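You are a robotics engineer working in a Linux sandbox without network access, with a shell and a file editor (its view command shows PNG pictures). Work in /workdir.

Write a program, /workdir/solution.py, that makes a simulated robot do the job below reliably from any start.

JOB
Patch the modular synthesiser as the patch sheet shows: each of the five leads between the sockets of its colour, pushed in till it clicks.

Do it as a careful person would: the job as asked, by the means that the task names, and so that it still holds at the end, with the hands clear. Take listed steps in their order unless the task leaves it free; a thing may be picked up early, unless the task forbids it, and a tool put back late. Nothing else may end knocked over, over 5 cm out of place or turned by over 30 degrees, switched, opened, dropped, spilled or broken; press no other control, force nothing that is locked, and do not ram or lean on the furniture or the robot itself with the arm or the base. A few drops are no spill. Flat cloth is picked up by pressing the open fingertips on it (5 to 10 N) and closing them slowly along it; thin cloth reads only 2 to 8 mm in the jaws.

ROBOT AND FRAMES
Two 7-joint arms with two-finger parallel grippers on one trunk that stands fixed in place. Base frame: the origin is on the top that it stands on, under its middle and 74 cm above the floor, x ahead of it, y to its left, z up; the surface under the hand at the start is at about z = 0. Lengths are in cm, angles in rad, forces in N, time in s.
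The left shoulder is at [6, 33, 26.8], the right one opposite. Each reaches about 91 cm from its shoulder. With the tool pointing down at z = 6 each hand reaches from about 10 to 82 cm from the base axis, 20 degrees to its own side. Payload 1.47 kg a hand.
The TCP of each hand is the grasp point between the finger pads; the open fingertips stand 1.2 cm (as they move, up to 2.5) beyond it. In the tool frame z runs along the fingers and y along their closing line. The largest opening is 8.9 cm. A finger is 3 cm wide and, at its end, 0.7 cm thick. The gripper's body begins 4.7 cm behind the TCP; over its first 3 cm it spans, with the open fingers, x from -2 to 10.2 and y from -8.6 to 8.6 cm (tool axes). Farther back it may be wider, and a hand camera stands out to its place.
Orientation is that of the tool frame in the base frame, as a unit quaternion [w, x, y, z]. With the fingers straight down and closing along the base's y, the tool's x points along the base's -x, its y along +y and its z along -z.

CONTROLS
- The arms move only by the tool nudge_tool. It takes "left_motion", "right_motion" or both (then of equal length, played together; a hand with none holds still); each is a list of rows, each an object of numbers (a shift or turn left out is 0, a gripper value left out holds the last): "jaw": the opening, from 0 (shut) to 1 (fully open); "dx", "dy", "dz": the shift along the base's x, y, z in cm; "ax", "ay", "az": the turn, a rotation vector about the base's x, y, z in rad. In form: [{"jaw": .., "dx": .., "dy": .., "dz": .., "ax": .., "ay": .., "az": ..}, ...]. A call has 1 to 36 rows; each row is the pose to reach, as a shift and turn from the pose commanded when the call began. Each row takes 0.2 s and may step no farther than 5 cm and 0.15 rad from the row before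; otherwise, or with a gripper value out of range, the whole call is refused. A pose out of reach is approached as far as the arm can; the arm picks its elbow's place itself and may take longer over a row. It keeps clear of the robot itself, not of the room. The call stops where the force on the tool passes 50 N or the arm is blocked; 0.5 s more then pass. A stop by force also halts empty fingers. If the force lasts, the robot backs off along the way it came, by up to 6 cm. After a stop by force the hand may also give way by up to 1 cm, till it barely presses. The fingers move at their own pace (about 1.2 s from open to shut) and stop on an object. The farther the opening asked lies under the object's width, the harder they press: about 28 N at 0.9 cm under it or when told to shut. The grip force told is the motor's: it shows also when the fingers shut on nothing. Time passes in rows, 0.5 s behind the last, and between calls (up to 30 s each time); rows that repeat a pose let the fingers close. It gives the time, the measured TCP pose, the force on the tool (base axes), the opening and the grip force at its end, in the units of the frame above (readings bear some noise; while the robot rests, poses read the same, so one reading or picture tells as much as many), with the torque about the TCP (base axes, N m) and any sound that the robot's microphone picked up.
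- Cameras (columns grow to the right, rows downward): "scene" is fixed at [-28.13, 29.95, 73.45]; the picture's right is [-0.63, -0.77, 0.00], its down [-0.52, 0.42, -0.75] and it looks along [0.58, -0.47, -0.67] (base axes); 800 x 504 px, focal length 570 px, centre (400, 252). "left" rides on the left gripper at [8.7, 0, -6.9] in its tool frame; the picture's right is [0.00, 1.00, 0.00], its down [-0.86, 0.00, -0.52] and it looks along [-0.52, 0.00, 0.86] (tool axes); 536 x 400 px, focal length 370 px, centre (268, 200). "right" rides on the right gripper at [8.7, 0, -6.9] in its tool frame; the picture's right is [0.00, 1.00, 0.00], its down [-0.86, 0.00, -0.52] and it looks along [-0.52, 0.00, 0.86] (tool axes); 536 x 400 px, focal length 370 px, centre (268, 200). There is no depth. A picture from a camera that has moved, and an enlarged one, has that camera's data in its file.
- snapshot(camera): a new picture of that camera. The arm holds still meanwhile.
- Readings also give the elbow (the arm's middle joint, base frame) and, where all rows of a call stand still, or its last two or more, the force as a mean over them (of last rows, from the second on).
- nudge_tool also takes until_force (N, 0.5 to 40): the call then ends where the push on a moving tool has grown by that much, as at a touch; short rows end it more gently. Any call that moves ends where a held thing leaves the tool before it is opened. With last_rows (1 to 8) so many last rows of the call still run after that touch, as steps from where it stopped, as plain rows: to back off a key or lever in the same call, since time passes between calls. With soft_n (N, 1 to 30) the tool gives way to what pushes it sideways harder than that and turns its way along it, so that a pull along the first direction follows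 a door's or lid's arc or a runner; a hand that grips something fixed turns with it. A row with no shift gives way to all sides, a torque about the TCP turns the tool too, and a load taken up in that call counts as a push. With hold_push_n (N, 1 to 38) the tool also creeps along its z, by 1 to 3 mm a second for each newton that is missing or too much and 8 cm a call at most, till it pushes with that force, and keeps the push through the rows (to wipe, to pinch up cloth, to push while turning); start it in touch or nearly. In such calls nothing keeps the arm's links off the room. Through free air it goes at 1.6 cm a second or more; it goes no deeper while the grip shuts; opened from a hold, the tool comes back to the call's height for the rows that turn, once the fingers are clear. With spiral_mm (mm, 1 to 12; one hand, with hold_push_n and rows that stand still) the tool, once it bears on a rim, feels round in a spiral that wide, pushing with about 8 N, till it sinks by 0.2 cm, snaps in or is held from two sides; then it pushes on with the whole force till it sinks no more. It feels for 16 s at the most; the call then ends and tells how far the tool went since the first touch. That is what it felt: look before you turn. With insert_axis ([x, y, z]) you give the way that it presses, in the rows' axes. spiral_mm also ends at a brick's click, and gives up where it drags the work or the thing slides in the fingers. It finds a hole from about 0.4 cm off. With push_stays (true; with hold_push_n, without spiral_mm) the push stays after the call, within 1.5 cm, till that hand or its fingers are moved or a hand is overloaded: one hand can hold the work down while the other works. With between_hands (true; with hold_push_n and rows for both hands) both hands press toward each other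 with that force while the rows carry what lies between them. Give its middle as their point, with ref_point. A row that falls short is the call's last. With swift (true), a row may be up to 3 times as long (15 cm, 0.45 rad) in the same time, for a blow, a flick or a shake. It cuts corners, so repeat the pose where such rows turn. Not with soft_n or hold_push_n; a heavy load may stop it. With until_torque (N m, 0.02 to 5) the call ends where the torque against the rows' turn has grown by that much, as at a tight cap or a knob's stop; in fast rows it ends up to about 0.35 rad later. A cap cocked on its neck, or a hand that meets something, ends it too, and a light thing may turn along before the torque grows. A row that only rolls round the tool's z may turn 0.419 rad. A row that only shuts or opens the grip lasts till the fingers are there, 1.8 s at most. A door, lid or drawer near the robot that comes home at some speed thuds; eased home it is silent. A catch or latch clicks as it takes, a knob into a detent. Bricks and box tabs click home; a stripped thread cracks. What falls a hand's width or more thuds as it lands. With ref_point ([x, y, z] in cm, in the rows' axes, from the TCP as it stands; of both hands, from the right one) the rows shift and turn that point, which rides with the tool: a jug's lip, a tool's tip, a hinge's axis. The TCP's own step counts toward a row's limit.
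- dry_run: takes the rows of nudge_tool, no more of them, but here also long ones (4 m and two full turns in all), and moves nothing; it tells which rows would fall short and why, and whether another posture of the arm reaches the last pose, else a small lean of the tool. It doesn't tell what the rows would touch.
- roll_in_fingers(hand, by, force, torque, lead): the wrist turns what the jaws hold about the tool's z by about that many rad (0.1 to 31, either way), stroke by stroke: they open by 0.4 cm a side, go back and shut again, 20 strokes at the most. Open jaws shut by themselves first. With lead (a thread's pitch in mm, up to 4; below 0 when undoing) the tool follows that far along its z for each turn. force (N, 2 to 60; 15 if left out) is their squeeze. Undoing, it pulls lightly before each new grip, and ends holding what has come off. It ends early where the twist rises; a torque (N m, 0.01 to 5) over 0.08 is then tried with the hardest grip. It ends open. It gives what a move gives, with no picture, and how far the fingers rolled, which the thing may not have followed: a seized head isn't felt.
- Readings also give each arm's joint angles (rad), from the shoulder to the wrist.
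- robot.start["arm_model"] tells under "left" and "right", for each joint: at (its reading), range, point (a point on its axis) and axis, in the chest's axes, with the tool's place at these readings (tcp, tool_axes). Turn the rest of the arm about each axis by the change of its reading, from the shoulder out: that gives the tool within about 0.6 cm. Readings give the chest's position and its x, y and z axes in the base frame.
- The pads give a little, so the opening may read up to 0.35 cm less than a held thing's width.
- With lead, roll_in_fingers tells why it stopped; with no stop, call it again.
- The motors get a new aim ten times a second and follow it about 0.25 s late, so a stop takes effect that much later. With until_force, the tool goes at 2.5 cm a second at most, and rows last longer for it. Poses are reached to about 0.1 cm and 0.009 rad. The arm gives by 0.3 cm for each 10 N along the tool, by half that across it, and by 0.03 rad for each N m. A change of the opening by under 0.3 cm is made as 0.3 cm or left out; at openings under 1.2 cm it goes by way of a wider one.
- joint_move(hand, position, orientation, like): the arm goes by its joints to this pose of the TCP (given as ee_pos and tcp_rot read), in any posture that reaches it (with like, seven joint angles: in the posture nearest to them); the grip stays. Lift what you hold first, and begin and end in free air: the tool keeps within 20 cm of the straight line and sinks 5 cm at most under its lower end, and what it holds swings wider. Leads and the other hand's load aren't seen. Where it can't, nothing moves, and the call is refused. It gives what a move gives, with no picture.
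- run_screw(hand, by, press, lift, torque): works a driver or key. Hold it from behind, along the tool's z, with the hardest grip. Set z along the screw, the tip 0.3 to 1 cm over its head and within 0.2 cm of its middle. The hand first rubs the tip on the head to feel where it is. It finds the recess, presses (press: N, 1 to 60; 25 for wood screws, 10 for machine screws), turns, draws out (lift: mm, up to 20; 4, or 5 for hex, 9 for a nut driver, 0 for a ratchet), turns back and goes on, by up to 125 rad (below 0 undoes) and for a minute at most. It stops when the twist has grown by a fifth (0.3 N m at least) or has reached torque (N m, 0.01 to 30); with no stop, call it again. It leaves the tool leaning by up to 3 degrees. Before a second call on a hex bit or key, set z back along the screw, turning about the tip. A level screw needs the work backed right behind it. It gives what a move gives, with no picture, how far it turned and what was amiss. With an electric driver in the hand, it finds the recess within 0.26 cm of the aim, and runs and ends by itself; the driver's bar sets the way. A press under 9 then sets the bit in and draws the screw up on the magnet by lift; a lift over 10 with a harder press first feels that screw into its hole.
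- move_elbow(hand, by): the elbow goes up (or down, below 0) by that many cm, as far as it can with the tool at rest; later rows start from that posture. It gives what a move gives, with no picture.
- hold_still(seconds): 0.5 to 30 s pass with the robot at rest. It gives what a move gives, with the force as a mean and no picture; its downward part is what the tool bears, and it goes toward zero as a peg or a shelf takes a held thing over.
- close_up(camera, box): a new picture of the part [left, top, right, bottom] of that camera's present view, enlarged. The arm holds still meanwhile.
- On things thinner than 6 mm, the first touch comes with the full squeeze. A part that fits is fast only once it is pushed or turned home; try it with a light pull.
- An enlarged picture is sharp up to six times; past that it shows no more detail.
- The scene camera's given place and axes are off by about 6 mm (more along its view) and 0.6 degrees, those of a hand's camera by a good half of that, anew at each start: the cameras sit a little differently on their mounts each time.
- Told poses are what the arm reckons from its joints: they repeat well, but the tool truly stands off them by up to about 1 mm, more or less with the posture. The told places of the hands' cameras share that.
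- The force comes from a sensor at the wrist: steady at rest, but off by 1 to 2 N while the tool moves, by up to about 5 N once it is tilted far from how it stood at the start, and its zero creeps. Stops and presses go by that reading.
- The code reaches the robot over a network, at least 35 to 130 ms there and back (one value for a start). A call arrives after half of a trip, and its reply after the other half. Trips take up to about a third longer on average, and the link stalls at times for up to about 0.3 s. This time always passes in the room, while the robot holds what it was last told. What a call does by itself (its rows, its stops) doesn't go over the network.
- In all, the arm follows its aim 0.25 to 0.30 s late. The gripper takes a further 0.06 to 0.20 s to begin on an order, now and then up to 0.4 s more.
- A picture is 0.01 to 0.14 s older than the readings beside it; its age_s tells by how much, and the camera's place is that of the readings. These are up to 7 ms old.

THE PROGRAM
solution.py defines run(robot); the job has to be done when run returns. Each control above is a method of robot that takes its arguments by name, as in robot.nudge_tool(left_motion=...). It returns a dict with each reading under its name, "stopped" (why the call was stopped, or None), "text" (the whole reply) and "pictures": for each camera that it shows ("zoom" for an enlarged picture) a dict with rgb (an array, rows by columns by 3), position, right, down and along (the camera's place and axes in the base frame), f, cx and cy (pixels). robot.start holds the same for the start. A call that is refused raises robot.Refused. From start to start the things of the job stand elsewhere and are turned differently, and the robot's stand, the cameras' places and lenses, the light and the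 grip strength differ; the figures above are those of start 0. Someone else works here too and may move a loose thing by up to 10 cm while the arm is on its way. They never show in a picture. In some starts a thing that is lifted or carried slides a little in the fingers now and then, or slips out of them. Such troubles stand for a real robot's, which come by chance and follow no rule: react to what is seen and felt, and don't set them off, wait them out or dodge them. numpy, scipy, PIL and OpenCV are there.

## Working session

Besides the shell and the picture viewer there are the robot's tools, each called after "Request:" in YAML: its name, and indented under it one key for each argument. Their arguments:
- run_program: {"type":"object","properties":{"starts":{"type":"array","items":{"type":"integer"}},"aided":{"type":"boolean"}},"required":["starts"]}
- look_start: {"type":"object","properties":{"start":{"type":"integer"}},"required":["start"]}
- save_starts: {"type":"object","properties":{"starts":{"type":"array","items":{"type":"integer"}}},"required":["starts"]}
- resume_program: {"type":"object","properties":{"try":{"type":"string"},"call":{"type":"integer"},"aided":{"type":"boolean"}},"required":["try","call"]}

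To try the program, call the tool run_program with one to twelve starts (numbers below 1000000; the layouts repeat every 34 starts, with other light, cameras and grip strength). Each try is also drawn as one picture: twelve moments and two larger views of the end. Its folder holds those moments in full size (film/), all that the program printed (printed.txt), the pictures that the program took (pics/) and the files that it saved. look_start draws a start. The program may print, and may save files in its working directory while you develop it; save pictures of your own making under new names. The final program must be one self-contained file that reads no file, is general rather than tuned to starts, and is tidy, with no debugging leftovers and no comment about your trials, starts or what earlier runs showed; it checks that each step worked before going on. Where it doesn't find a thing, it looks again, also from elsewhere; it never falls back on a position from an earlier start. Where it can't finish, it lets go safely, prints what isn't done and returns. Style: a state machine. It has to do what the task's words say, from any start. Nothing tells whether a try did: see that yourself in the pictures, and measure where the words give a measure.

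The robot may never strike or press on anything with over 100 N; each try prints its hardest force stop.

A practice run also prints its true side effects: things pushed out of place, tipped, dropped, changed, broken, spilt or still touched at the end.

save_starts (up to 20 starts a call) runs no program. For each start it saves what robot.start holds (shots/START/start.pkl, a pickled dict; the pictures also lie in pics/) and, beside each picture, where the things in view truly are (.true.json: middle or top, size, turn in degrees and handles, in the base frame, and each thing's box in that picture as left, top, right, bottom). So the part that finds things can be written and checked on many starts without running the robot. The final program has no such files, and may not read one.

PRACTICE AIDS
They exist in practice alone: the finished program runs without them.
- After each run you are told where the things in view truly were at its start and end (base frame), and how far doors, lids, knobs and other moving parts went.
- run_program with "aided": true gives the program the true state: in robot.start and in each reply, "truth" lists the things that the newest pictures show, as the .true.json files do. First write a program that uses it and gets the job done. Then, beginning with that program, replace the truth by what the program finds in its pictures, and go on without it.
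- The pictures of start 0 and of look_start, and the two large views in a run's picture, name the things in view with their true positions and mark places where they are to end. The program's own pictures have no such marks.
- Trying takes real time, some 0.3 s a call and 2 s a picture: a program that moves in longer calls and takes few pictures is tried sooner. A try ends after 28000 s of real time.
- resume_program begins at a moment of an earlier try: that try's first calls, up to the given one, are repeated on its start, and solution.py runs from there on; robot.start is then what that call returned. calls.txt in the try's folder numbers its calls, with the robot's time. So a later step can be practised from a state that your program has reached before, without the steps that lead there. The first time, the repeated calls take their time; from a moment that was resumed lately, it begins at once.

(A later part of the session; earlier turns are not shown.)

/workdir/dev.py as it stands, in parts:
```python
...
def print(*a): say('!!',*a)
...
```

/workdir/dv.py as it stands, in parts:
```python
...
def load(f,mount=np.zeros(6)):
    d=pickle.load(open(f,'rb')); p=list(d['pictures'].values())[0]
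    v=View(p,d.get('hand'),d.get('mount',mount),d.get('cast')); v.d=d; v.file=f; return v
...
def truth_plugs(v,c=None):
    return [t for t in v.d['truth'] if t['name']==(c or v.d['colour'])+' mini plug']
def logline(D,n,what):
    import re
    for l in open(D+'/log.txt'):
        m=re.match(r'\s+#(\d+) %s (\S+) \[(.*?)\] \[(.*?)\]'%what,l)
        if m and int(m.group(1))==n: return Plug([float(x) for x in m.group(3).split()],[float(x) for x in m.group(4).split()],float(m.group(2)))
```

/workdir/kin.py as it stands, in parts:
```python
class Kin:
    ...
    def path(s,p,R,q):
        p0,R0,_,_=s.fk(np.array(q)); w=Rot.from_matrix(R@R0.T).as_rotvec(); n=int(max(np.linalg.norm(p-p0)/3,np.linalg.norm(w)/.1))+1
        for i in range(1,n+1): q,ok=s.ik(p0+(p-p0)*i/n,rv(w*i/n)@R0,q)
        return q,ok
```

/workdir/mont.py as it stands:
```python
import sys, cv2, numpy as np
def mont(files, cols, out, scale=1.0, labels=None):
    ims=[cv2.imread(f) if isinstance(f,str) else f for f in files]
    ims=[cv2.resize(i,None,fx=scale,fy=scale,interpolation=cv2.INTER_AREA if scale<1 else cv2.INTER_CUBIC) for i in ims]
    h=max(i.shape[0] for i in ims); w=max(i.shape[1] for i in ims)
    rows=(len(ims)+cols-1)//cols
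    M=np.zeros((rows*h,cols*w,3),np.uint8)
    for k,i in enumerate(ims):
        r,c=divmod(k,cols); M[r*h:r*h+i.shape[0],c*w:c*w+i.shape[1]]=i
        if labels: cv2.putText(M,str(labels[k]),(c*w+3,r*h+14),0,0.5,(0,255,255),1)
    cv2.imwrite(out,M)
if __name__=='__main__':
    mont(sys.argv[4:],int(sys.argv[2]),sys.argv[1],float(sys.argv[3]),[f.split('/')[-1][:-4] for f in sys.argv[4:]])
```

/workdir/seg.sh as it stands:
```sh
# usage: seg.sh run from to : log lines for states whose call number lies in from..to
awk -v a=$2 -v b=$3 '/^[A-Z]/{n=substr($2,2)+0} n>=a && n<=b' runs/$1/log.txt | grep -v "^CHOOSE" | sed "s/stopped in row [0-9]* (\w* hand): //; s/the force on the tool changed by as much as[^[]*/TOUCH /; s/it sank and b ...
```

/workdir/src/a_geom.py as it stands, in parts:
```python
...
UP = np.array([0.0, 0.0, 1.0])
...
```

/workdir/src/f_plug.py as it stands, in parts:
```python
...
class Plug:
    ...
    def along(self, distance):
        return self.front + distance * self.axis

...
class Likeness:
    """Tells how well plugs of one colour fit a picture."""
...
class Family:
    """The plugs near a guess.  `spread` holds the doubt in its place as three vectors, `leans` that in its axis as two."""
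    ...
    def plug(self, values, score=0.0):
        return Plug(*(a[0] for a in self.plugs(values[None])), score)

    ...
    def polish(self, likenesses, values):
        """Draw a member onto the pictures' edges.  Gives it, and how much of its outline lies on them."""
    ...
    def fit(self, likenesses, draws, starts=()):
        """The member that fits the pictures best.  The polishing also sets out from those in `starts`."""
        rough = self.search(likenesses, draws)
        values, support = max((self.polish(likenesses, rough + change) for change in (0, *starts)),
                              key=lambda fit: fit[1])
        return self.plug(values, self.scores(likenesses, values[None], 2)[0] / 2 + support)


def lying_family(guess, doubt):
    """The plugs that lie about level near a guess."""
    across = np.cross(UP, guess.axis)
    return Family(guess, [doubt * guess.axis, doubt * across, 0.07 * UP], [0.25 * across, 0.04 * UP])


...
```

```bash
cd /workdir; cat t39.py | head -20; python t39.py 026s21 026s4 026s14 026s1 026s25 026s19 026s16 | cut -c1-220; grep -h standing runs/026_*/log.txt | awk '{print}' | sed 's/\[/ /g; s/\]/ /g' | awk '{print $3,$6,$13}' | sort -k2 -n | awk '{printf "%s/%s ",$2,$3}'
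```

```text
from dv import *
for r in sys.argv[1:]:
    D=glob.glob('runs/%s_start%s'%tuple(r.split('s')))[0]; H={}
    for f in sorted(glob.glob(D+'/v*.pkl')):
        d=pickle.load(open(f,'rb'))
        for t in d['truth'] or []:
            c=np.array(t['centre'])
            if t['name'].endswith('mini plug') and 5<c[2]<7.2 and t['tilt']<25:
                k=next((k for k in H if k[0]==t['name'][0] and np.hypot(k[1]-c[0],k[2]-c[1])<2),(t['name'][0],round(c[0]),round(c[1])))
                e='%.1f/%d'%(c[2],t['tilt']); h=H.setdefault(k,[])
                if not h or h[-1][1][:3]!=e[:3]: h.append((os.path.basename(f)[1:4],e))
    for k,h in H.items():
        if any(e[1][:3]!='5.7' for e in h): print(r,k,' '.join('%s:%s'%e for e in h))
026s21 ('r', 28, 2) 084:6.2/0 089:5.9/1 094:5.7/1
026s21 ('w', 20, -18) 168:6.2/0 173:5.7/1
026s21 ('y', 26, -8) 248:6.3/1 253:5.7/0
026s21 ('g', 21, -8) 331:6.2/0 336:5.7/1
026s21 ('g', 25, -18) 367:6.3/0 372:6.0/1 377:5.7/1
026s21 ('b', 26, -13) 435:6.3/0 440:6.0/1 445:5.9/2 459:6.0/1
026s4 ('w', 20, -9) 194:6.2/1 199:5.9/0
026s4 ('w', 20, -4) 233:6.4/3 271:5.7/0
026s4 ('y', 26, 0) 332:6.3/0 337:5.8/1
026s4 ('g', 21, 1) 466:6.4/2 476:6.3/1 481:5.7/1
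026s4 ('g', 25, -10) 512:6.3/1 517:5.7/1
026s4 ('b', 25, -4) 576:6.2/0 581:5.9/0
026s14 ('r', 25, 3) 094:6.5/3 099:6.4/2 104:6.2/0 109:5.7/1 141:5.8/0
026s14 ('w', 22, -18) 199:6.2/0 204:5.7/1
026s14 ('y', 26, -7) 281:6.2/0 286:5.8/0
026s14 ('y', 21, -3) 318:6.3/1 323:5.7/0
026s14 ('g', 21, -8) 368:6.6/2 373:6.4/1 378:5.7/1
026s14 ('b', 27, -12) 452:6.2/0 457:5.8/1
026s1 ('r', 27, 4) 102:6.4/3 107:6.3/1 112:5.7/1
026s1 ('r', 27, -1) 143:6.2/0 148:5.7/1
026s1 ('w', 22, -16) 190:6.2/0 195:5.7/0
026s1 ('y', 27, -6) 272:6.3/1 277:5.7/1
026s1 ('g', 22, -6) 354:6.3/1 365:5.7/1
026s1 ('g', 27, -16) 396:6.3/0 401:5.9/1 406:5.7/0
026s1 ('b', 27, -11) 465:6.2/0 470:5.7/1
026s1 ('b', 22, 4) 502:5.7/0 545:5.8/1
026s25 ('r', 22, 10) 098:6.2/0 103:5.7/1
026s25 ('w', 20, -10) 178:6.2/0 183:5.7/1
026s25 ('y', 23, 1) 261:6.2/0 266:5.7/1
026s19 ('r', 25, 22) 086:6.2/0 091:5.9/0 096:5.7/1
026s19 ('w', 18, 3) 172:6.3/0 177:6.2/0 182:5.7/1
026s19 ('y', 20, 18) 284:6.2/0 289:5.7/0
026s19 ('y', 24, 12) 322:6.3/1 356:6.4/1 361:6.3/1 390:5.7/1
026s16 ('r', 20, 10) 099:6.2/0 104:5.8/1
026s16 ('g', 18, -1) 347:6.3/0 352:5.7/1
4.67/-0.13 4.7/-0.1 4.72/-0.08 4.72/-0.08 4.73/-0.07 4.73/-0.07 4.75/-0.05 4.75/-0.05 4.75/-0.05 4.75/-0.05 4.75/-0.05 4.75/-0.05 4.75/-0.05 4.75/-0.05 4.75/-0.05 4.75/-0.05 4.75/-0.05 4.75/-0.05 4.77/-0.03 4.77/-0.03 4.77/-0.03 4.77/-0.03 4.77/-0.03 4.77/-0.03 4.77/-0.03 4.77/-0.03 4.77/-0.03 4.78/-0.02 4.78/-0.02 4.78/-0.02 4.8/0. 4.8/0. 4.8/0. 4.8/0. 4.8/0. 4.8/-0. 4.8/0. 4.8/-0. 4.8/0. 4.8/0. 4.8/0. 4.8/0. 4.8/-0. 4.8/-0. 4.82/-0.08 4.83/0.03 4.83/0.03 4.83/0.03 4.85/0.05 4.85/0.05 4.87/0.07 4.87/0.07 4.88/0.08 4.88/0.08 4.88/-0.02 4.9/0. 4.9/0. 4.9/-0. 4.92/-0.08 4.95/-0.05 4.97/-0.03 4.98/-0.02 5./0. 5.02/0.02 5.07/0.07 5.08/-0.02 5.12/0.02 5.28/-0.02 5.3/-0. 5.3/-0. 5.3/0.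 5.3/0. 5.3/-0. 5.32/0.02 5.32/-0.08 5.32/-0.08 5.32/-0.08 5.32/0.02 5.32/0.02 5.32/0.02 5.33/-0.07 5.33/-0.07 5.33/0.03 5.33/0.03 5.33/-0.07 5.33/-0.07 5.35/0.05 5.35/0.05 5.35/-0.05 5.35/0.05 5.35/0.05 5.35/-0.05 5.35/-0.05 5.35/-0.05 5.35/0.05 5.35/0.05 5.35/0.05 5.35/-0.05 5.35/0.05 5.37/-0.13 5.38/0.08 5.38/0.08 5.38/-0.02 5.38/-0.02 5.38/-0.02 5.38/-0.02 5.4/-0. 5.4/-0.1 5.4/-0. 5.42/-0.08 5.42/-0.08 5.42/-0.08 5.42/0.02 5.42/0.02 5.42/0.02 5.43/0.03 5.45/-0.05 5.52/0.02 5.52/0.02 5.53/0.03 5.53/0.03 5.57/0.07 5.62/0.12 5.65/0.05 5.7/0. 
```

```bash
cd /workdir; bash seg.sh 026_start21 415 435 150; bash seg.sh 026_start4 180 190 150; bash seg.sh 026_start4 560 570 150;  bash seg.sh 026_start8 185 251 150 | grep -v RECOVER
```

```text
INSERT_FIRST #424 t=766 blue left 
   #429 TOUCH 'right', [25.34, -14.1, 9.25], [0.1, -0.4, 1.1], 1.21)] d0.06
   #431 held_plug 0.74 [-0.01  0.04  3.34] [0.41 0.   0.91] err [ 0.07  0.04 -0.04] tilt 0/0
   #433 TOUCH 'right', [26.79, -14.1, 8.42], [0.2, -0.3, 1.2], 1.21)] d0.83
   #435 standing 0.99 [ 25.62 -13.36   5.32] [-0. -0. -1.] err [ 0.02 -0.06 -0.08] tilt 0/0
   #438 TOUCH ['heard: snap'] [('right', [26.17, -13.69, 7.87], [-1.1, -1.1, 3.2], 1.21)] d1.41
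   #440 standing 0.89 [ 25.62 -13.36   5.12] [-0. -0. -1.] err [ 0.12 -0.06  0.02] tilt 0/1
   #443 TOUCH 'right', [26.18, -13.73, 7.94], [-0.6, -1.1, 3.0], 1.16)] d1.29
   #445 standing 0.88 [ 25.62 -13.36   5.07] [-0. -0. -1.] err [ 0.12 -0.06  0.07] tilt 0/2
   #448 TOUCH 'right', [26.19, -13.72, 7.91], [0.5, -0.7, 3.0], 1.16)] d1.24
   #450 standing 0.89 [ 25.62 -13.36   5.02] [-0. -0. -1.] err [ 0.12 -0.06  0.02] tilt 0/1
INSERT_FIRST #183 t=316 white left 
   #188 TOUCH 'right', [19.29, -10.5, 9.51], [0.8, 0.4, 1.4], 1.25)] d-0.22
   #190 held_plug 0.67 [-0.55 -0.01  3.87] [0.41 0.   0.91] err [-0.05  0.04  0.07] tilt 0/2
   #194 standing 0.69 [20.15 -9.25  5.3 ] [-0. -0. -1.] err [-0.05  0.05 -0.  ] tilt 0/1
   #197 TOUCH ['heard: snap'] [('right', [20.34, -9.82, 7.6], [1.5, 3.4, 0.3], 1.25)] d1.29
   #199 standing 0.69 [20.15 -9.25  4.95] [-0. -0. -1.] err [-0.05 -0.05 -0.05] tilt 0/0
INSERT_FIRST #565 t=1028 blue left 
   #570 TOUCH 'right', [24.8, -5.49, 9.37], [0.0, 0.7, 0.9], 1.15)] d0.01
   #572 held_plug 0.82 [-0.12  0.02  3.53] [0.41 0.   0.91] err [-0.02 -0.01  0.02] tilt 0/0
   #576 standing 1.01 [25.32 -4.53  5.35] [-0. -0. -1.] err [-0.08 -0.03  0.05] tilt 0/0
   #579 TOUCH ['heard: snap'] [('right', [25.75, -5.01, 7.6], [0.3, 1.5, 0.9], 1.15)] d1.28
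   #581 standing 0.89 [25.32 -4.53  4.92] [-0. -0. -1.] err [-0.08 -0.03 -0.08] tilt 0/0
TAKE #194 t=358 white left 
   #201 plug_in_air 0.70 [14.18 -3.42 23.71] [ 0.01  0.86 -0.51] err [-0.03 -0.09 -0.03] tilt 59/60
INSERT_SECOND #210 t=384 white left 
!! INSERT_SECOND: there is no way to the socket
INSERT_SECOND #214 t=387 white left 
!! INSERT_SECOND: there is no way to the socket
INSERT_SECOND #218 t=390 white left 
!! INSERT_SECOND: there is no way to the socket
INSERT_SECOND #222 t=393 white left 
!! INSERT_SECOND: there is no way to the socket
   #225 the held thing left the tool; the commanded  ['heard: thud'] [('right', [14.13, -5.67, 41.95], [-0.3, -1.6, 0.3], 0.0)] 
UNPLUG #237 t=414 white left 
   #249  ['heard: pop'] [('right', [15.4, -14.34, 10.38], [-0.6, -0.5, 0.5], 1.21)] 
PUT_BACK #250 t=435 white left 
!! PUT_BACK: there is no place to lay the lead down
```

```bash
cd /workdir; cat > t49.py <<'E'
from dv import *
import re
cases=[]
for D in sorted(glob.glob('runs/02[3-6]_*')):
    if not os.path.exists(D+'/log.txt'): continue
    ns=[int(m.group(1)) for m in re.finditer(r'#(\d+) refine_lying \d',open(D+'/log.txt').read())]
    for a,b in zip(ns,ns[1:]):
        fa,fb=glob.glob(D+'/v%03d_*'%a),glob.glob(D+'/v%03d_*'%b)
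        if b-a==2 and fa and fb: cases.append((D,a,b,fa[0],fb[0]))
def variants(l1,l2,p1):
    out={}
    f=lying_family(p1,.4).fit([l2],600,np.outer((.5,1,1.5),(1,0,0,0,0)))
    if np.linalg.norm(f.front-p1.front)<.4:
        fam=lying_family(f,.2); f=fam.plug(fam.polish([l2,l1],np.zeros(5))[0],f.score)
    out['old']=f; out['first']=p1
    across=np.cross(UP,p1.axis)
    for name,z,t in(('joint',.07,.04),('free',.2,.12)):
        fam=Family(p1,[.3*p1.axis,.3*across,z*UP],[.15*across,t*UP])
        out[name]=fam.fit([l1,l2],600,np.outer((-1,.5,1,1.5),(1,0,0,0,0)))
    return out
R={}
for D,a,b,fa,fb in cases[int(sys.argv[1])::2]:
    v1,v2=load(fa),load(fb); c=v1.d['colour']; p1=logline(D,a,'refine_lying'); T=truth_plugs(v2)
    if not T: continue
    t=min(T,key=lambda t:np.linalg.norm(t['centre']-p1.along(-.9)))
    if np.linalg.norm(t['centre']-p1.along(-.9))>1.5: continue
    o=variants(Likeness(v1,c,p1.front),Likeness(v2,c,p1.front),p1)
    for k,p in o.items():
        e=p.along(-.9)-t['centre']; R.setdefault(k,[]).append((D[5:],b,c,e@p.axis,e@np.cross(UP,p.axis),e[2],np.degrees(np.arccos(-p.axis[2]))-t['tilt'],t['tilt'],p.score))
pickle.dump(R,open('tmp/r%s.pk'%sys.argv[1],'wb'))
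E
export OMP_NUM_THREADS=1 OPENBLAS_NUM_THREADS=1; time (python t49.py 0 & python t49.py 1; wait); cat > t50.py <<'E'
import pickle,numpy as np
A,B=[pickle.load(open('tmp/r%d.pk'%i,'rb')) for i in (0,1)]
for k in A:
    r=A[k]+B[k]; e=np.array([x[3:] for x in r]); print(k,len(r),'mean',e[:,:4].mean(0).round(2),'sd',e[:,:4].std(0).round(2),'minscore',e[:,5].min().round(2))
    print('    ',[(x[0],x[1],x[2][0],round(float(x[3]),2),round(x[6]),x[7]) for x in r if abs(x[3])>.17 or abs(x[4])>.17 or abs(x[6])>8])
E
python t50.py | cut -c1-900
```

```text
old 126 mean [-0.02  0.01 -0.01 -0.23] sd [0.1  0.06 0.07 3.14] minscore 0.64
     [('025_start21', 131, 'w', -0.18, -1, 90), ('026_start19', 251, 'y', 0.11, 11, 80), ('026_start25', 326, 'g', -0.54, 19, 71), ('026_start8', 67, 'r', -0.18, -1, 90), ('026_start16', 188, 'w', -0.44, 6, 87), ('026_start25', 355, 'g', -0.1, 14, 71), ('026_start4', 91, 'r', -0.39, -15, 107)]
first 126 mean [-0.01  0.01 -0.01  0.2 ] sd [0.07 0.07 0.07 3.31] minscore 0.72
     [('026_start19', 251, 'y', -0.08, 9, 80), ('026_start25', 326, 'g', -0.21, 19, 71), ('026_start8', 67, 'r', -0.18, -1, 90), ('026_start25', 355, 'g', -0.09, 16, 71), ('026_start4', 91, 'r', -0.1, -16, 107), ('026_start8', 52, 'r', -0.09, -1, 90)]
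joint 126 mean [-0.02  0.01 -0.02 -0.31] sd [0.1  0.06 0.07 3.07] minscore 0.49
     [('025_start21', 131, 'w', -0.18, -1, 90), ('025_start6', 444, 'b', -0.24, -3, 90), ('026_start19', 251, 'y', 0.09, 9, 80), ('026_start25', 326, 'g', -0.54, 19, 71), ('026_start8', 67, 'r', -0.18, -1, 90), ('026_start16', 188, 'w', -0.44, 6, 87), ('026_start25', 355, 'g', -0.39, 16, 71), ('026_start4', 91, 'r', -0.11, -16, 107)]
free 126 mean [-0.01  0.01 -0.01 -0.7 ] sd [0.08 0.06 0.08 3.23] minscore 0.66
     [('025_start10', 54, 'r', 0.08, -10, 90), ('025_start21', 131, 'w', -0.2, -1, 90), ('026_start10', 69, 'r', -0.18, 1, 82), ('026_start16', 217, 'y', 0.03, -9, 90), ('026_start21', 135, 'w', -0.17, -1, 90), ('026_start25', 326, 'g', -0.19, 16, 71), ('026_start8', 67, 'r', -0.19, -1, 90), ('025_start16', 146, 'w', 0.03, 10, 90), ('026_start10', 50, 'r', 0.03, -9, 90), ('026_start21', 387, 'b', -0.01, -10, 90), ('026_start25', 355, 'g', -0.39, 20, 71)]
real	0m27.644s
user	0m53.008s
sys	0m1.026s
```

```bash
cd /workdir; ls; wc -l src/*.py; cat mk.sh
```

```text
all15.sh
base.py
dev.py
dv.py
e.py
e1.py
e2.py
e3.py
e4.py
e5.py
e6.py
e7.py
e8.py
e9.py
e_1.py
e_2.py
ed.py
kin.py
lay.py
lg.sh
mk.sh
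mont.py
pics
runs
sc.py
seg.sh
shots
solution.py
src
src_bak1
start0
sv.py
t1.py
t10.py
t11.py
t12.py
t13.py
t14.py
t15.py
t16.py
t17.py
t18.py
t19.py
t2.py
t20.py
t21.py
t22.py
t23.py
t24.py
t25.py
t26.py
t27.py
t28.py
t29.py
t3.py
t30.py
t31.py
t32.py
t33.py
t34.py
t35.py
t36.py
t37.py
t38.py
t39.py
t4.py
t40.py
t41.py
t42.py
t43.py
t44.py
t45.py
t46.py
t47.py
t48.py
t49.py
t5.py
t50.py
t6.py
t7.py
t8.py
t9.py
tmp
tr.sh
x1.py
x2.py
x3.py
x4.py
   222 src/a_geom.py
   305 src/b_motion.py
    71 src/c_view.py
   107 src/d_synth.py
    53 src/e_sheet.py
   321 src/f_plug.py
   165 src/g_eyes.py
   299 src/h_plan.py
   524 src/j_job.py
  2067 total
# usage: mk.sh [python line ...]  -> dev build
cat src/[a-z]_*.py dev.py > solution.py
for l in "$@"; do echo "$l" >> solution.py; done
python -c "import ast;ast.parse(open('solution.py').read())"
```

```bash
cd /workdir; cat src/j_job.py
```

```text
# ------------------------------------------------------------------ the job

MOST_STEPS, MOST_TROUBLES, MOST_TRIES = 140, 25, 9
ENTERED = 0.55  # a pin that is this deep is in its socket


class State(enum.Enum):
    SURVEY = enum.auto()
    SEARCH = enum.auto()
    CHOOSE = enum.auto()
    CLEAR = enum.auto()
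    PICK = enum.auto()
    CATCH = enum.auto()
    INSERT_FIRST = enum.auto()
    TAKE = enum.auto()
    INSERT_SECOND = enum.auto()
    VERIFY = enum.auto()
    RECOVER = enum.auto()
    UNPLUG = enum.auto()
    PUT_BACK = enum.auto()
    FINISH = enum.auto()
    DONE = enum.auto()


class Job:
    """The state machine.  Each state is the method of its name, and gives the next state."""

    def __init__(self, robot):
        self.room = Room()
        self.arms = Arms(robot, self.room)
        self.eyes = Eyes(self.arms, self.room)
        self.plan = Planner(self.arms, self.room)
        self.state = State.SURVEY
        self.steps = self.troubles = 0
        self.tries = dict.fromkeys(COLOURS, 0)
        self.patch, self.surveyed = None, set()
        self.seated = {}
        self.lying = {colour: [] for colour in COLOURS}
        self.piles = set()
        # The lead in work: who holds and who inserts, and where its plugs sit in their hands.
        self.colour = self.ends = self.target = self.pinched = self.held = None
        self.holder, self.inserter = self.holders = HANDS
        self.setbacks = self.misses = 0

    def run(self):
        while self.state is not State.DONE:
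            self.step()

    def step(self):
        self.steps += 1
        if self.steps > MOST_STEPS or self.troubles > MOST_TROUBLES:
            self.state = State.FINISH
        try:
            self.state = getattr(self, self.state.name.lower())()
        except Trouble as trouble:
            print(f"{self.state.name}: {trouble}")
            self.troubles += 1
            self.setbacks += 1
            self.state = State.RECOVER

    def missing(self):
        """The leads that are not in yet, those with the shortest span first."""
        spans = {c: np.linalg.norm(np.subtract(*SOCKETS[ends])) for c, ends in self.patch.items()}
        return sorted((c for c, ends in self.patch.items() if any(i not in self.seated for i in ends)),
                      key=spans.get)

    def ends_for(self, holder):
        """The sockets of the lead in work, in the order in which they are filled."""
        return sorted(self.patch[self.colour], key=lambda i: (i not in self.seated, SIDE[holder] * SOCKETS[i][1]))

    # Finding things.

    def survey(self):
        """Find the synthesiser, read the sheet and note where the plugs lie."""
        arms = self.arms
        if self.steps == 1:
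            arms.move({h: shifted(arms.pose[h], (-8 * (arms.pose[h][0] > 25), 0, 7)) for h in HANDS})
        for hand in HANDS:
            arms.go_home(hand)
        hand = HANDS[self.troubles % 2 - 1]
        self.eyes.find_synth(hand)
        self.patch = self.patch or self.eyes.read_patch(hand)
        for hand in (hand, OTHER[hand]):
            if hand not in self.surveyed:
                self.eyes.calibrate(hand)
                self.scan(hand)
                self.surveyed.add(hand)
            arms.go_home(hand)
        return State.CHOOSE

    def search(self):
        """Look over the table again for leads that are not where they were."""
        self.relocate(self.holder)
        for hand in (self.holder, self.inserter):
            if not all(self.lying[colour] for colour in self.missing()):
                self.scan(hand, thorough=True)
            self.arms.go_home(hand)
        for colour in self.missing():
            self.tries[colour] += 3 * (not self.lying[colour])
        return State.CHOOSE

    def relocate(self, hand):
        """Find the synthesiser anew from above.  Gives the picture."""
        self.arms.go_home(OTHER[hand])
        for view in self.eyes.panel_views(hand):
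            if self.eyes.place_synth(view, 0.3, self.seated):
                return view
        return self.eyes.find_synth(hand)

    def scan(self, hand, thorough=False):
        """Note the plugs that lie on one hand's side."""
        for count, view in enumerate(self.eyes.table_views(hand), 1):
            self.note(view)
            counts = [len(self.lying[colour]) for colour in self.missing()]
            if count >= 2 and 1 not in counts and not (thorough and 0 in counts):
                break

    def note(self, view):
        found = {colour: self.eyes.lying_plugs(view, colour)[:2] for colour in self.missing()}
        self.piles |= tangles(view, found)
        for colour, plugs in found.items():
            for plug in self.lying[colour]:
                if all(np.linalg.norm(plug.front - new.front) > 2.5 for new in plugs):
                    plugs.append(plug)
            self.lying[colour] = plugs[:2]

    def choose(self):
        """Decide on the next lead, the plug to take and the hand that takes it."""
        todo = [colour for colour in self.missing() if self.tries[colour] < MOST_TRIES]
        if not todo or "pop" in self.arms.sounds:
            return State.VERIFY
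        seen = [colour for colour in todo if self.lying[colour]]
        if not seen:
            return State.SEARCH
        self.colour = min(seen, key=lambda c: sum((upper, c) in self.piles for upper in seen) + self.tries[c] // 3)
        self.tries[self.colour] += 1
        self.setbacks = self.misses = 0
        plugs = self.lying[self.colour]
        self.holders = self.plan.holders(self.ends_for, self.seated)
        for state, hands, grip in ((State.PICK, self.holders, self.plan.pinch), (State.CLEAR, HANDS, self.plan.clamp)):
            options = []
            for hand, plug in itertools.product(hands, plugs):
                option = None if state is State.PICK and plug.neighbours & set(todo) else grip(hand, plug)
                if option:
                    options.append((option[0] + abs(plug.front[1] - 33 * SIDE[hand]) / 40, hand, plug, *option[1:]))
            if options:
                _, self.holder, *self.target = min(options, key=lambda option: option[0])
                self.inserter, self.ends = OTHER[self.holder], self.ends_for(self.holder)
                return state
        self.lying[self.colour] = []
        raise Trouble(f"the {self.colour} lead is out of reach")

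    # Taking a lead from the table.

    def seize(self, grip_of, jaw, width):
        """Close the holder's fingers on the chosen plug.  Gives the plug in its frame, or None."""
        arms, hand, (plug, angles, posture) = self.arms, self.holder, self.target
        arms.go_home(self.inserter)
        arms.grip(hand, LOOK_JAW)
        self.swing(hand, posture)
        above = arms.pose[hand]
        self.lying[self.colour].remove(plug)
        seen, like = self.eyes.refine_lying(hand, self.colour, plug)
        if seen is not None:
            arms.move({hand: table_approach(grip_of(seen, *angles), 0)[1]}, rest=1)
            seen, like = self.eyes.refine_lying(hand, self.colour, seen, [like])
        if seen is None:
            arms.move({hand: above}, OPENING, rest=3)
            self.note(self.eyes.look(hand))
            return None
        self.lying[self.colour] = []
        grip = grip_of(seen, *angles)
        arms.grip(hand, jaw)
        if arms.move({hand: shifted(grip, 1.2 * UP)}, step=1.0, until_force=4):
            raise Trouble("something is in the way of the plug")
        if arms.move({hand: grip}, step=0.15, until_force=3):
            arms.move({hand: shifted(arms.pose[hand], 0.1 * UP)})
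        arms.grip(hand, 0)
        self.expect_width(hand, width)
        return between_pads(seen.in_tool(arms.pose[hand]))

    def swing(self, hand, posture, floor=0.0, cord=NO_CORD):
        """Bring an arm to a posture, with its tool above `floor` and clear of the points of a cord."""
        self.room.cord = cord
        try:
            if not self.arms.swing(hand, posture, floor):
                raise Trouble(f"the {hand} hand has no clear way")
        finally:
            self.room.cord = NO_CORD

    def holds(self, hand, radius):
        return -0.2 < self.arms.width[hand] - 2 * radius < 0.15

    def expect_width(self, hand, radius):
        if not self.holds(hand, radius):
            raise Trouble(f"the {hand} hand does not hold the {self.colour} plug")

    def draw(self, hand, poses):
        """Move a hand that holds a lead, but do not pull hard on it."""
        for pose in poses:
            stops = []
            while self.arms.move({hand: pose}, step=1.5, until_force=4.5):
                stops.append(self.arms.pose[hand][:3])
                if len(stops) > 6 or len(stops) > 1 and np.linalg.norm(stops[-1] - stops[-2]) < 1.5:
                    raise Trouble(f"the {self.colour} lead is caught")

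    def others(self):
        return [plug for colour in self.missing() for plug in self.lying[colour]]

    def set_down(self, hand, held, steps):
        """Lay a held plug on the table and leave it there."""
        arms = self.arms
        self.draw(hand, steps[:-1])
        arms.move({hand: steps[-1]}, step=0.3, until_force=3)
        self.expect_width(hand, BARREL_RADIUS)
        laid = held.in_base(arms.pose[hand])
        self.lying[self.colour] = [Plug(np.r_[laid.front[:2], BARREL_RADIUS], heading(azimuth_of(laid.axis)))]
        arms.grip(hand, BARREL_JAW)
        arms.leave(hand, [shifted(arms.pose[hand], 12 * UP)])

    def clear(self):
        """Move a plug to where its pin can be pinched."""
        others = [plug for plug in self.others() if plug is not self.target[0]]
        # The lead's other plug follows along its cord.
        others += [Plug(plug.along(10), plug.axis) for plug in self.lying[self.colour] if plug in others]
        held = self.seize(side_grip, BARREL_JAW, BARREL_RADIUS)
        if held is not None:
            steps = self.plan.clearing(self.holder, held, self.holders, others)
            if steps is None:
                self.held, self.holder, self.inserter = held, self.inserter, self.holder
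                return State.PUT_BACK
            self.set_down(self.holder, held, steps)
        return State.CHOOSE

    def pick(self):
        """The holder pinches a plug's pin and lifts the lead off the table."""
        arms, hand = self.arms, self.holder
        pinched = self.seize(pin_grip, PIN_JAW, PIN_RADIUS)
        if pinched is None:
            return State.CHOOSE
        down = arms.pose[hand]
        try:
            self.draw(hand, [shifted(down, 5.5 * UP)])
            self.draw(hand, [self.plan.lift(hand)])
        except Trouble:
            if self.holds(hand, PIN_RADIUS):
                arms.move({hand: shifted(down, 1.0 * UP)}, step=1.5, until_force=6)
            raise
        self.pinched = pinched
        return State.CATCH

    # Plugging a lead in.

    def catch(self):
        """The inserter takes the plug that hangs free."""
        arms, hand = self.arms, self.inserter
        # A kinked cord may bulge toward the hand and keep it from the plug: then it comes from another side.
        plan = first(plan for sideways in np.roll((0, 80, -80), -self.misses)
                     for plan in self.plan.catches(self.holder, self.ends, self.seated, self.pinched, sideways))
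        if plan is None:
            raise Trouble("there is no place to catch the plug")
        hang, azimuth, postures = plan
        self.swing(self.holder, postures[self.holder], min(LIFT_Z, arms.pose[self.holder][2]) - 3)
        arms.grip(hand, LOOK_JAW)
        self.swing(hand, postures[hand], cord=hanging_cord(hang))
        for wait in (1, 4, 6):
            arms.call("hold_still", seconds=wait)
            self.expect_width(self.holder, PIN_RADIUS)
            plug = self.hanging_plug(hanging_from(hang), azimuth)
            if plug is not None:
                break
        self.misses += 1
        if plug is None:
            raise Trouble(f"the {self.colour} plug does not hang still in view")
        self.grasp(plug, barrel_grip(plug, azimuth, CATCH_SLANT))
        self.misses -= 1
        return State.INSERT_FIRST

    def hanging_plug(self, plug, azimuth):
        """Look at the hanging plug from two sides and from close by.  Gives None if the pictures disagree."""
        seen = ()
        for looks, doubt in ((slice(0, 2), (2.2, 2.2, 0.8)), (slice(2, 3), (0.2, 0.2, 0.2))):
            poses = catch_approach(barrel_grip(plug, azimuth, CATCH_SLANT))[looks]
            plug, seen = self.eyes.plug_in_air(self.inserter, self.colour, plug, poses, doubt, seen)
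            if plug is None:
                break
        return plug

    def grasp(self, plug, grip, jaw=CATCH_JAW):
        """Close the inserter's fingers on a plug's barrel."""
        arms, hand = self.arms, self.inserter
        if abs(arms.width[hand] - jaw) > 0.3:
            arms.grip(hand, jaw)
        if arms.move({hand: grip}, step=1.0, until_force=4):
            raise Trouble("something is in the way of the plug")
        held = between_pads(plug.in_tool(arms.pose[hand]))
        arms.grip(hand, 0)
        self.expect_width(hand, BARREL_RADIUS)
        self.held = held

    def insert_first(self):
        arms, socket = self.arms, self.ends[0]
        for steps, postures in self.plan.carries(self.holder, socket, self.held, self.seated, arms.q):
            if first(self.plan.takes(self.holder, self.ends, self.seated, self.pinched, postures)):
                break
        else:
            raise Trouble("there is no way to the socket")
        for step in steps[:2]:
            arms.move(step, step=2.5)
            self.expect_width(self.holder, PIN_RADIUS)
        self.insert(socket, {self.holder: steps[2][self.holder]})
        here = arms.pose[self.inserter]
        arms.leave(self.inserter, [shifted(here, 7 * heading(here[3]) + 2 * UP)])
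        return State.TAKE

    def take(self):
        """The inserter takes the second plug over from the holder."""
        arms, holder, hand = self.arms, self.holder, self.inserter
        plan = first(self.plan.takes(holder, self.ends, self.seated, self.pinched, arms.q))
        if plan is None:
            raise Trouble("there is no place to hand the plug over")
        offer, angles, posture = plan
        arms.move({holder: offer}, step=2.5)
        plug = self.pinched.in_base(arms.pose[holder])
        self.swing(hand, posture, cord=np.array([self.plan.socket(self.ends[0], z) for z in range(4, 20, 2)]
                                                + [plug.along(-d) for d in (0, 2, 4)]))
        arms.grip(hand, LOOK_JAW)
        self.expect_width(holder, PIN_RADIUS)
        plug, _ = self.eyes.plug_in_air(hand, self.colour, plug, take_approach(barrel_grip(plug, *angles))[1:3],
                                        (0.35, 0.35, 0.35))
        if plug is None:
            raise Trouble(f"the {self.colour} plug is not to be seen")
        *_, near, grip = take_approach(barrel_grip(plug, *angles))
        arms.move({hand: near})
        self.grasp(plug, grip)
        self.pinched = None
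        arms.grip(holder, PIN_JAW)
        arms.move({holder: backed(arms.pose[holder], x=3, z=-3)}, step=1.5)
        arms.go_home(holder)
        return State.INSERT_SECOND

    def insert_second(self):
        arms, hand = self.arms, self.inserter
        poses = self.plan.second(hand, self.ends, self.held, self.seated, arms.q)
        if poses is None:
            raise Trouble("there is no way to the socket")
        for pose in poses[:2]:
            arms.move({hand: pose}, step=2.0)
        self.insert(self.ends[1], {})
        return State.CHOOSE

    def insert(self, socket, escort):
        """Push the held plug home from above its socket, and leave it."""
        arms, hand = self.arms, self.inserter
        self.expect_width(hand, BARREL_RADIUS)
        view = self.eyes.look(hand)
        if not self.eyes.follow_synth(view, self.seated) and self.setbacks % 2 == 0:
            self.eyes.place_synth(view, 0.3, self.seated)
            raise Trouble("the synthesiser has moved")
        mouth = self.aim(socket, escort)
        if not self.push(mouth):
            raise Trouble(f"the {self.colour} plug does not click in")
        self.seated[socket], self.held, self.setbacks = self.colour, None, 0
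        self.room.cord_height = 20.0
        arms.leave(hand, retreat(arms.pose[hand]))

    def aim(self, socket, escort):
        """Find where the pin's tip is, by a touch on the panel and a look.  Gives the socket's mouth."""
        arms, hand = self.arms, self.inserter
        azimuth = arms.pose[hand][3]

        def tip_at(point):
            return upright(self.held, point + PIN_LENGTH * UP, azimuth)

        spot = self.room.synth.to_base(SOCKETS[socket] - (1.4, 0), PANEL_Z)
        if arms.move({hand: tip_at(spot + 1.2 * UP), **escort}, step=1.5, until_force=5):
            arms.move({hand: shifted(arms.pose[hand], 0.3 * UP)})
        if not arms.move({hand: tip_at(spot - 1.0 * UP)}, step=0.1, until_force=3):
            raise Trouble("the pin does not meet the panel")
        touch = arms.pose[hand]
        arms.move({hand: shifted(touch, self.plan.socket(socket, 0.8) - spot)}, step=0.6, rest=1)
        held, view = self.eyes.held_plug(hand, self.colour, self.held, PANEL_Z + arms.pose[hand][2] - touch[2])
        if held.score > 0.52:
            self.held = held
        if held is not self.held or not 0 < slant_of(held) < 38:
            raise Trouble(f"the {self.colour} plug sits badly in the fingers")
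        return self.eyes.socket_place(view, socket)

    def push(self, mouth):
        """Bring the pin gently into its socket, push hard, and let go.  Tells whether it clicked home."""
        arms, hand = self.arms, self.inserter
        slant = slant_of(self.held) + (-0.5, -4, 3)[self.setbacks % 3]
        above = pose_at(mouth + 0.25 * UP, arms.pose[hand][3], slant, ref=self.held.along(PIN_LENGTH))
        arms.move({hand: above}, step=0.3, until_force=3)
        self.expect_width(hand, BARREL_RADIUS)
        arms.sounds.discard("snap")
        arms.move({hand: shifted(above, -1.5 * UP)}, step=0.08, attempts=0, until_force=10)
        if self.depth() < ENTERED:
            arms.move({hand: shifted(arms.pose[hand], max(0, self.depth()) * UP)})
            arms.feel_for_hole(hand)
        if self.depth() < ENTERED:
            return False
        for attempt, slack in enumerate((0.15, 0.15, 0.2, 0.3, 0.4)):
            if attempt or not self.firm():
                arms.grip(hand, BARREL_JAW)
                standing = self.eyes.standing_plug(hand, self.colour, mouth)
                if "snap" in arms.sounds and standing.front[2] < PANEL_Z + slack:
                    return True
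                self.grasp(standing, barrel_grip(standing, above[3], TAKE_SLANT), BARREL_JAW)
            arms.move({hand: shifted(arms.pose[hand], -2 * UP)}, step=0.1, attempts=0, until_force=28 + 2 * attempt)
        return False

    def firm(self):
        """Whether the held plug can be pushed home as it sits in the fingers."""
        pose = self.arms.pose[self.inserter]
        return slant_of(self.held) < 19 and lowest_corner(pose) > self.held.in_base(pose).front[2] + 0.05

    def depth(self):
        """How far the held plug's tip is under the panel."""
        return PANEL_Z - self.held.in_base(self.arms.pose[self.inserter]).along(PIN_LENGTH)[2]

    # Checking and putting things right.

    def verify(self):
        """See from above that no plug has come out again."""
        self.arms.sounds.clear()
        empty = self.eyes.free_sockets(self.relocate(self.inserter), self.seated)
        for socket in empty:
            self.colour = self.seated.pop(socket)
        if empty:
            self.ends = self.ends_for(self.holder)
            raise Trouble(f"the {self.colour} lead has come out")
        return State.CHOOSE if any(self.tries[c] < MOST_TRIES for c in self.missing()) else State.FINISH

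    def withdraw(self, hand):
        """Open a hand and take it out of the way."""
        arms = self.arms
        if not arms.at_home(hand):
            arms.grip(hand, max(BARREL_JAW, arms.width[hand]))
            arms.leave(hand, retreat(arms.pose[hand]))
            arms.go_home(hand)

    def recover(self):
        """Take the empty hands out of the way, and go on from what the others still hold."""
        arms = self.arms
        arms.call("hold_still", seconds=1)
        started = self.ends is not None and [socket in self.seated for socket in self.ends] == [True, False]
        if self.held and self.holds(self.inserter, BARREL_RADIUS):
            arms.leave(self.inserter, [shifted(arms.pose[self.inserter], 4 * UP)])
        else:
            self.held = None
        if self.held and (self.setbacks > 6 or not 0 < slant_of(self.held) < 38):
            self.held = None
        if not self.holds(self.holder, PIN_RADIUS) or self.setbacks > 6:
            self.pinched = None
        if self.held and not started and self.pinched and self.setbacks % 3 == 0:
            self.held = None
        if not self.held:
            self.withdraw(self.inserter)
        if self.pinched:
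            return State.TAKE if started else State.INSERT_FIRST if self.held else State.CATCH
        self.withdraw(self.holder)
        if self.held:
            return State.INSERT_SECOND if started else State.PUT_BACK
        if len(self.surveyed) < 2:
            return State.SURVEY
        return State.UNPLUG if started and self.setbacks < 10 else State.SEARCH

    def unplug(self):
        """Pull out the one seated plug of a lead whose other plug is loose."""
        arms, socket = self.arms, self.ends[0]
        if socket in self.eyes.free_sockets(self.relocate(self.inserter), self.seated):
            del self.seated[socket]
            return State.SEARCH
        held, taken = held_at(CATCH_SLANT), set(self.seated) - {socket}
        mate = self.plan.socket(socket) + (0, SIDE[self.holder], 0)
        for hand, azimuth in itertools.product((self.inserter, self.holder),
                                               self.plan.azimuths(socket, held, mate, taken)):
            grip, near, above = self.plan.descent(socket, held, azimuth, (0,))
            if first(arms.stances(hand, above, arms.home, [near, grip, shifted(grip, 30 * UP)], BARREL_JAW)):
                break
        else:
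            raise Trouble("there is no way to the plug")
        self.holder, self.inserter = OTHER[hand], hand
        arms.go_home(self.holder)
        arms.grip(hand, CATCH_JAW)
        if not arms.travel(hand, above, [near, grip, shifted(grip, 30 * UP)], BARREL_JAW):
            raise Trouble("there is no way to the plug")
        arms.move({hand: near}, step=1.5)
        self.grasp(Plug(self.plan.socket(socket), -UP), grip)
        arms.move({hand: shifted(grip, 2.5 * UP)}, step=0.5)
        arms.sounds.discard("pop")
        del self.seated[socket]
        return State.PUT_BACK

    def put_back(self):
        """Lay the lead that hangs from the inserter on the table, to begin anew with it."""
        arms, hand = self.arms, self.inserter
        self.lying[self.colour] = []
        holders = self.plan.holders(self.ends_for, self.seated) or HANDS
        posture, steps = self.plan.laying(hand, self.held, holders, self.others())
        self.draw(hand, [shifted(arms.pose[hand], 5 * UP)])
        self.draw(hand, [self.plan.lift(hand)])
        self.swing(hand, posture, LIFT_Z - 4)
        self.set_down(hand, self.held, steps)
        self.held = None
        return State.CHOOSE

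    def finish(self):
        """Take both hands clear and tell what is not done."""
        for hand in (self.inserter, self.holder):
            try:
                self.withdraw(hand)
            except Trouble as trouble:
                print(trouble)
        missing = self.missing() if self.patch else COLOURS
        print("Not patched: " + ", ".join(missing) if missing else "All five leads are patched.")
        return State.DONE


def run(robot):
    Job(robot).run()
```

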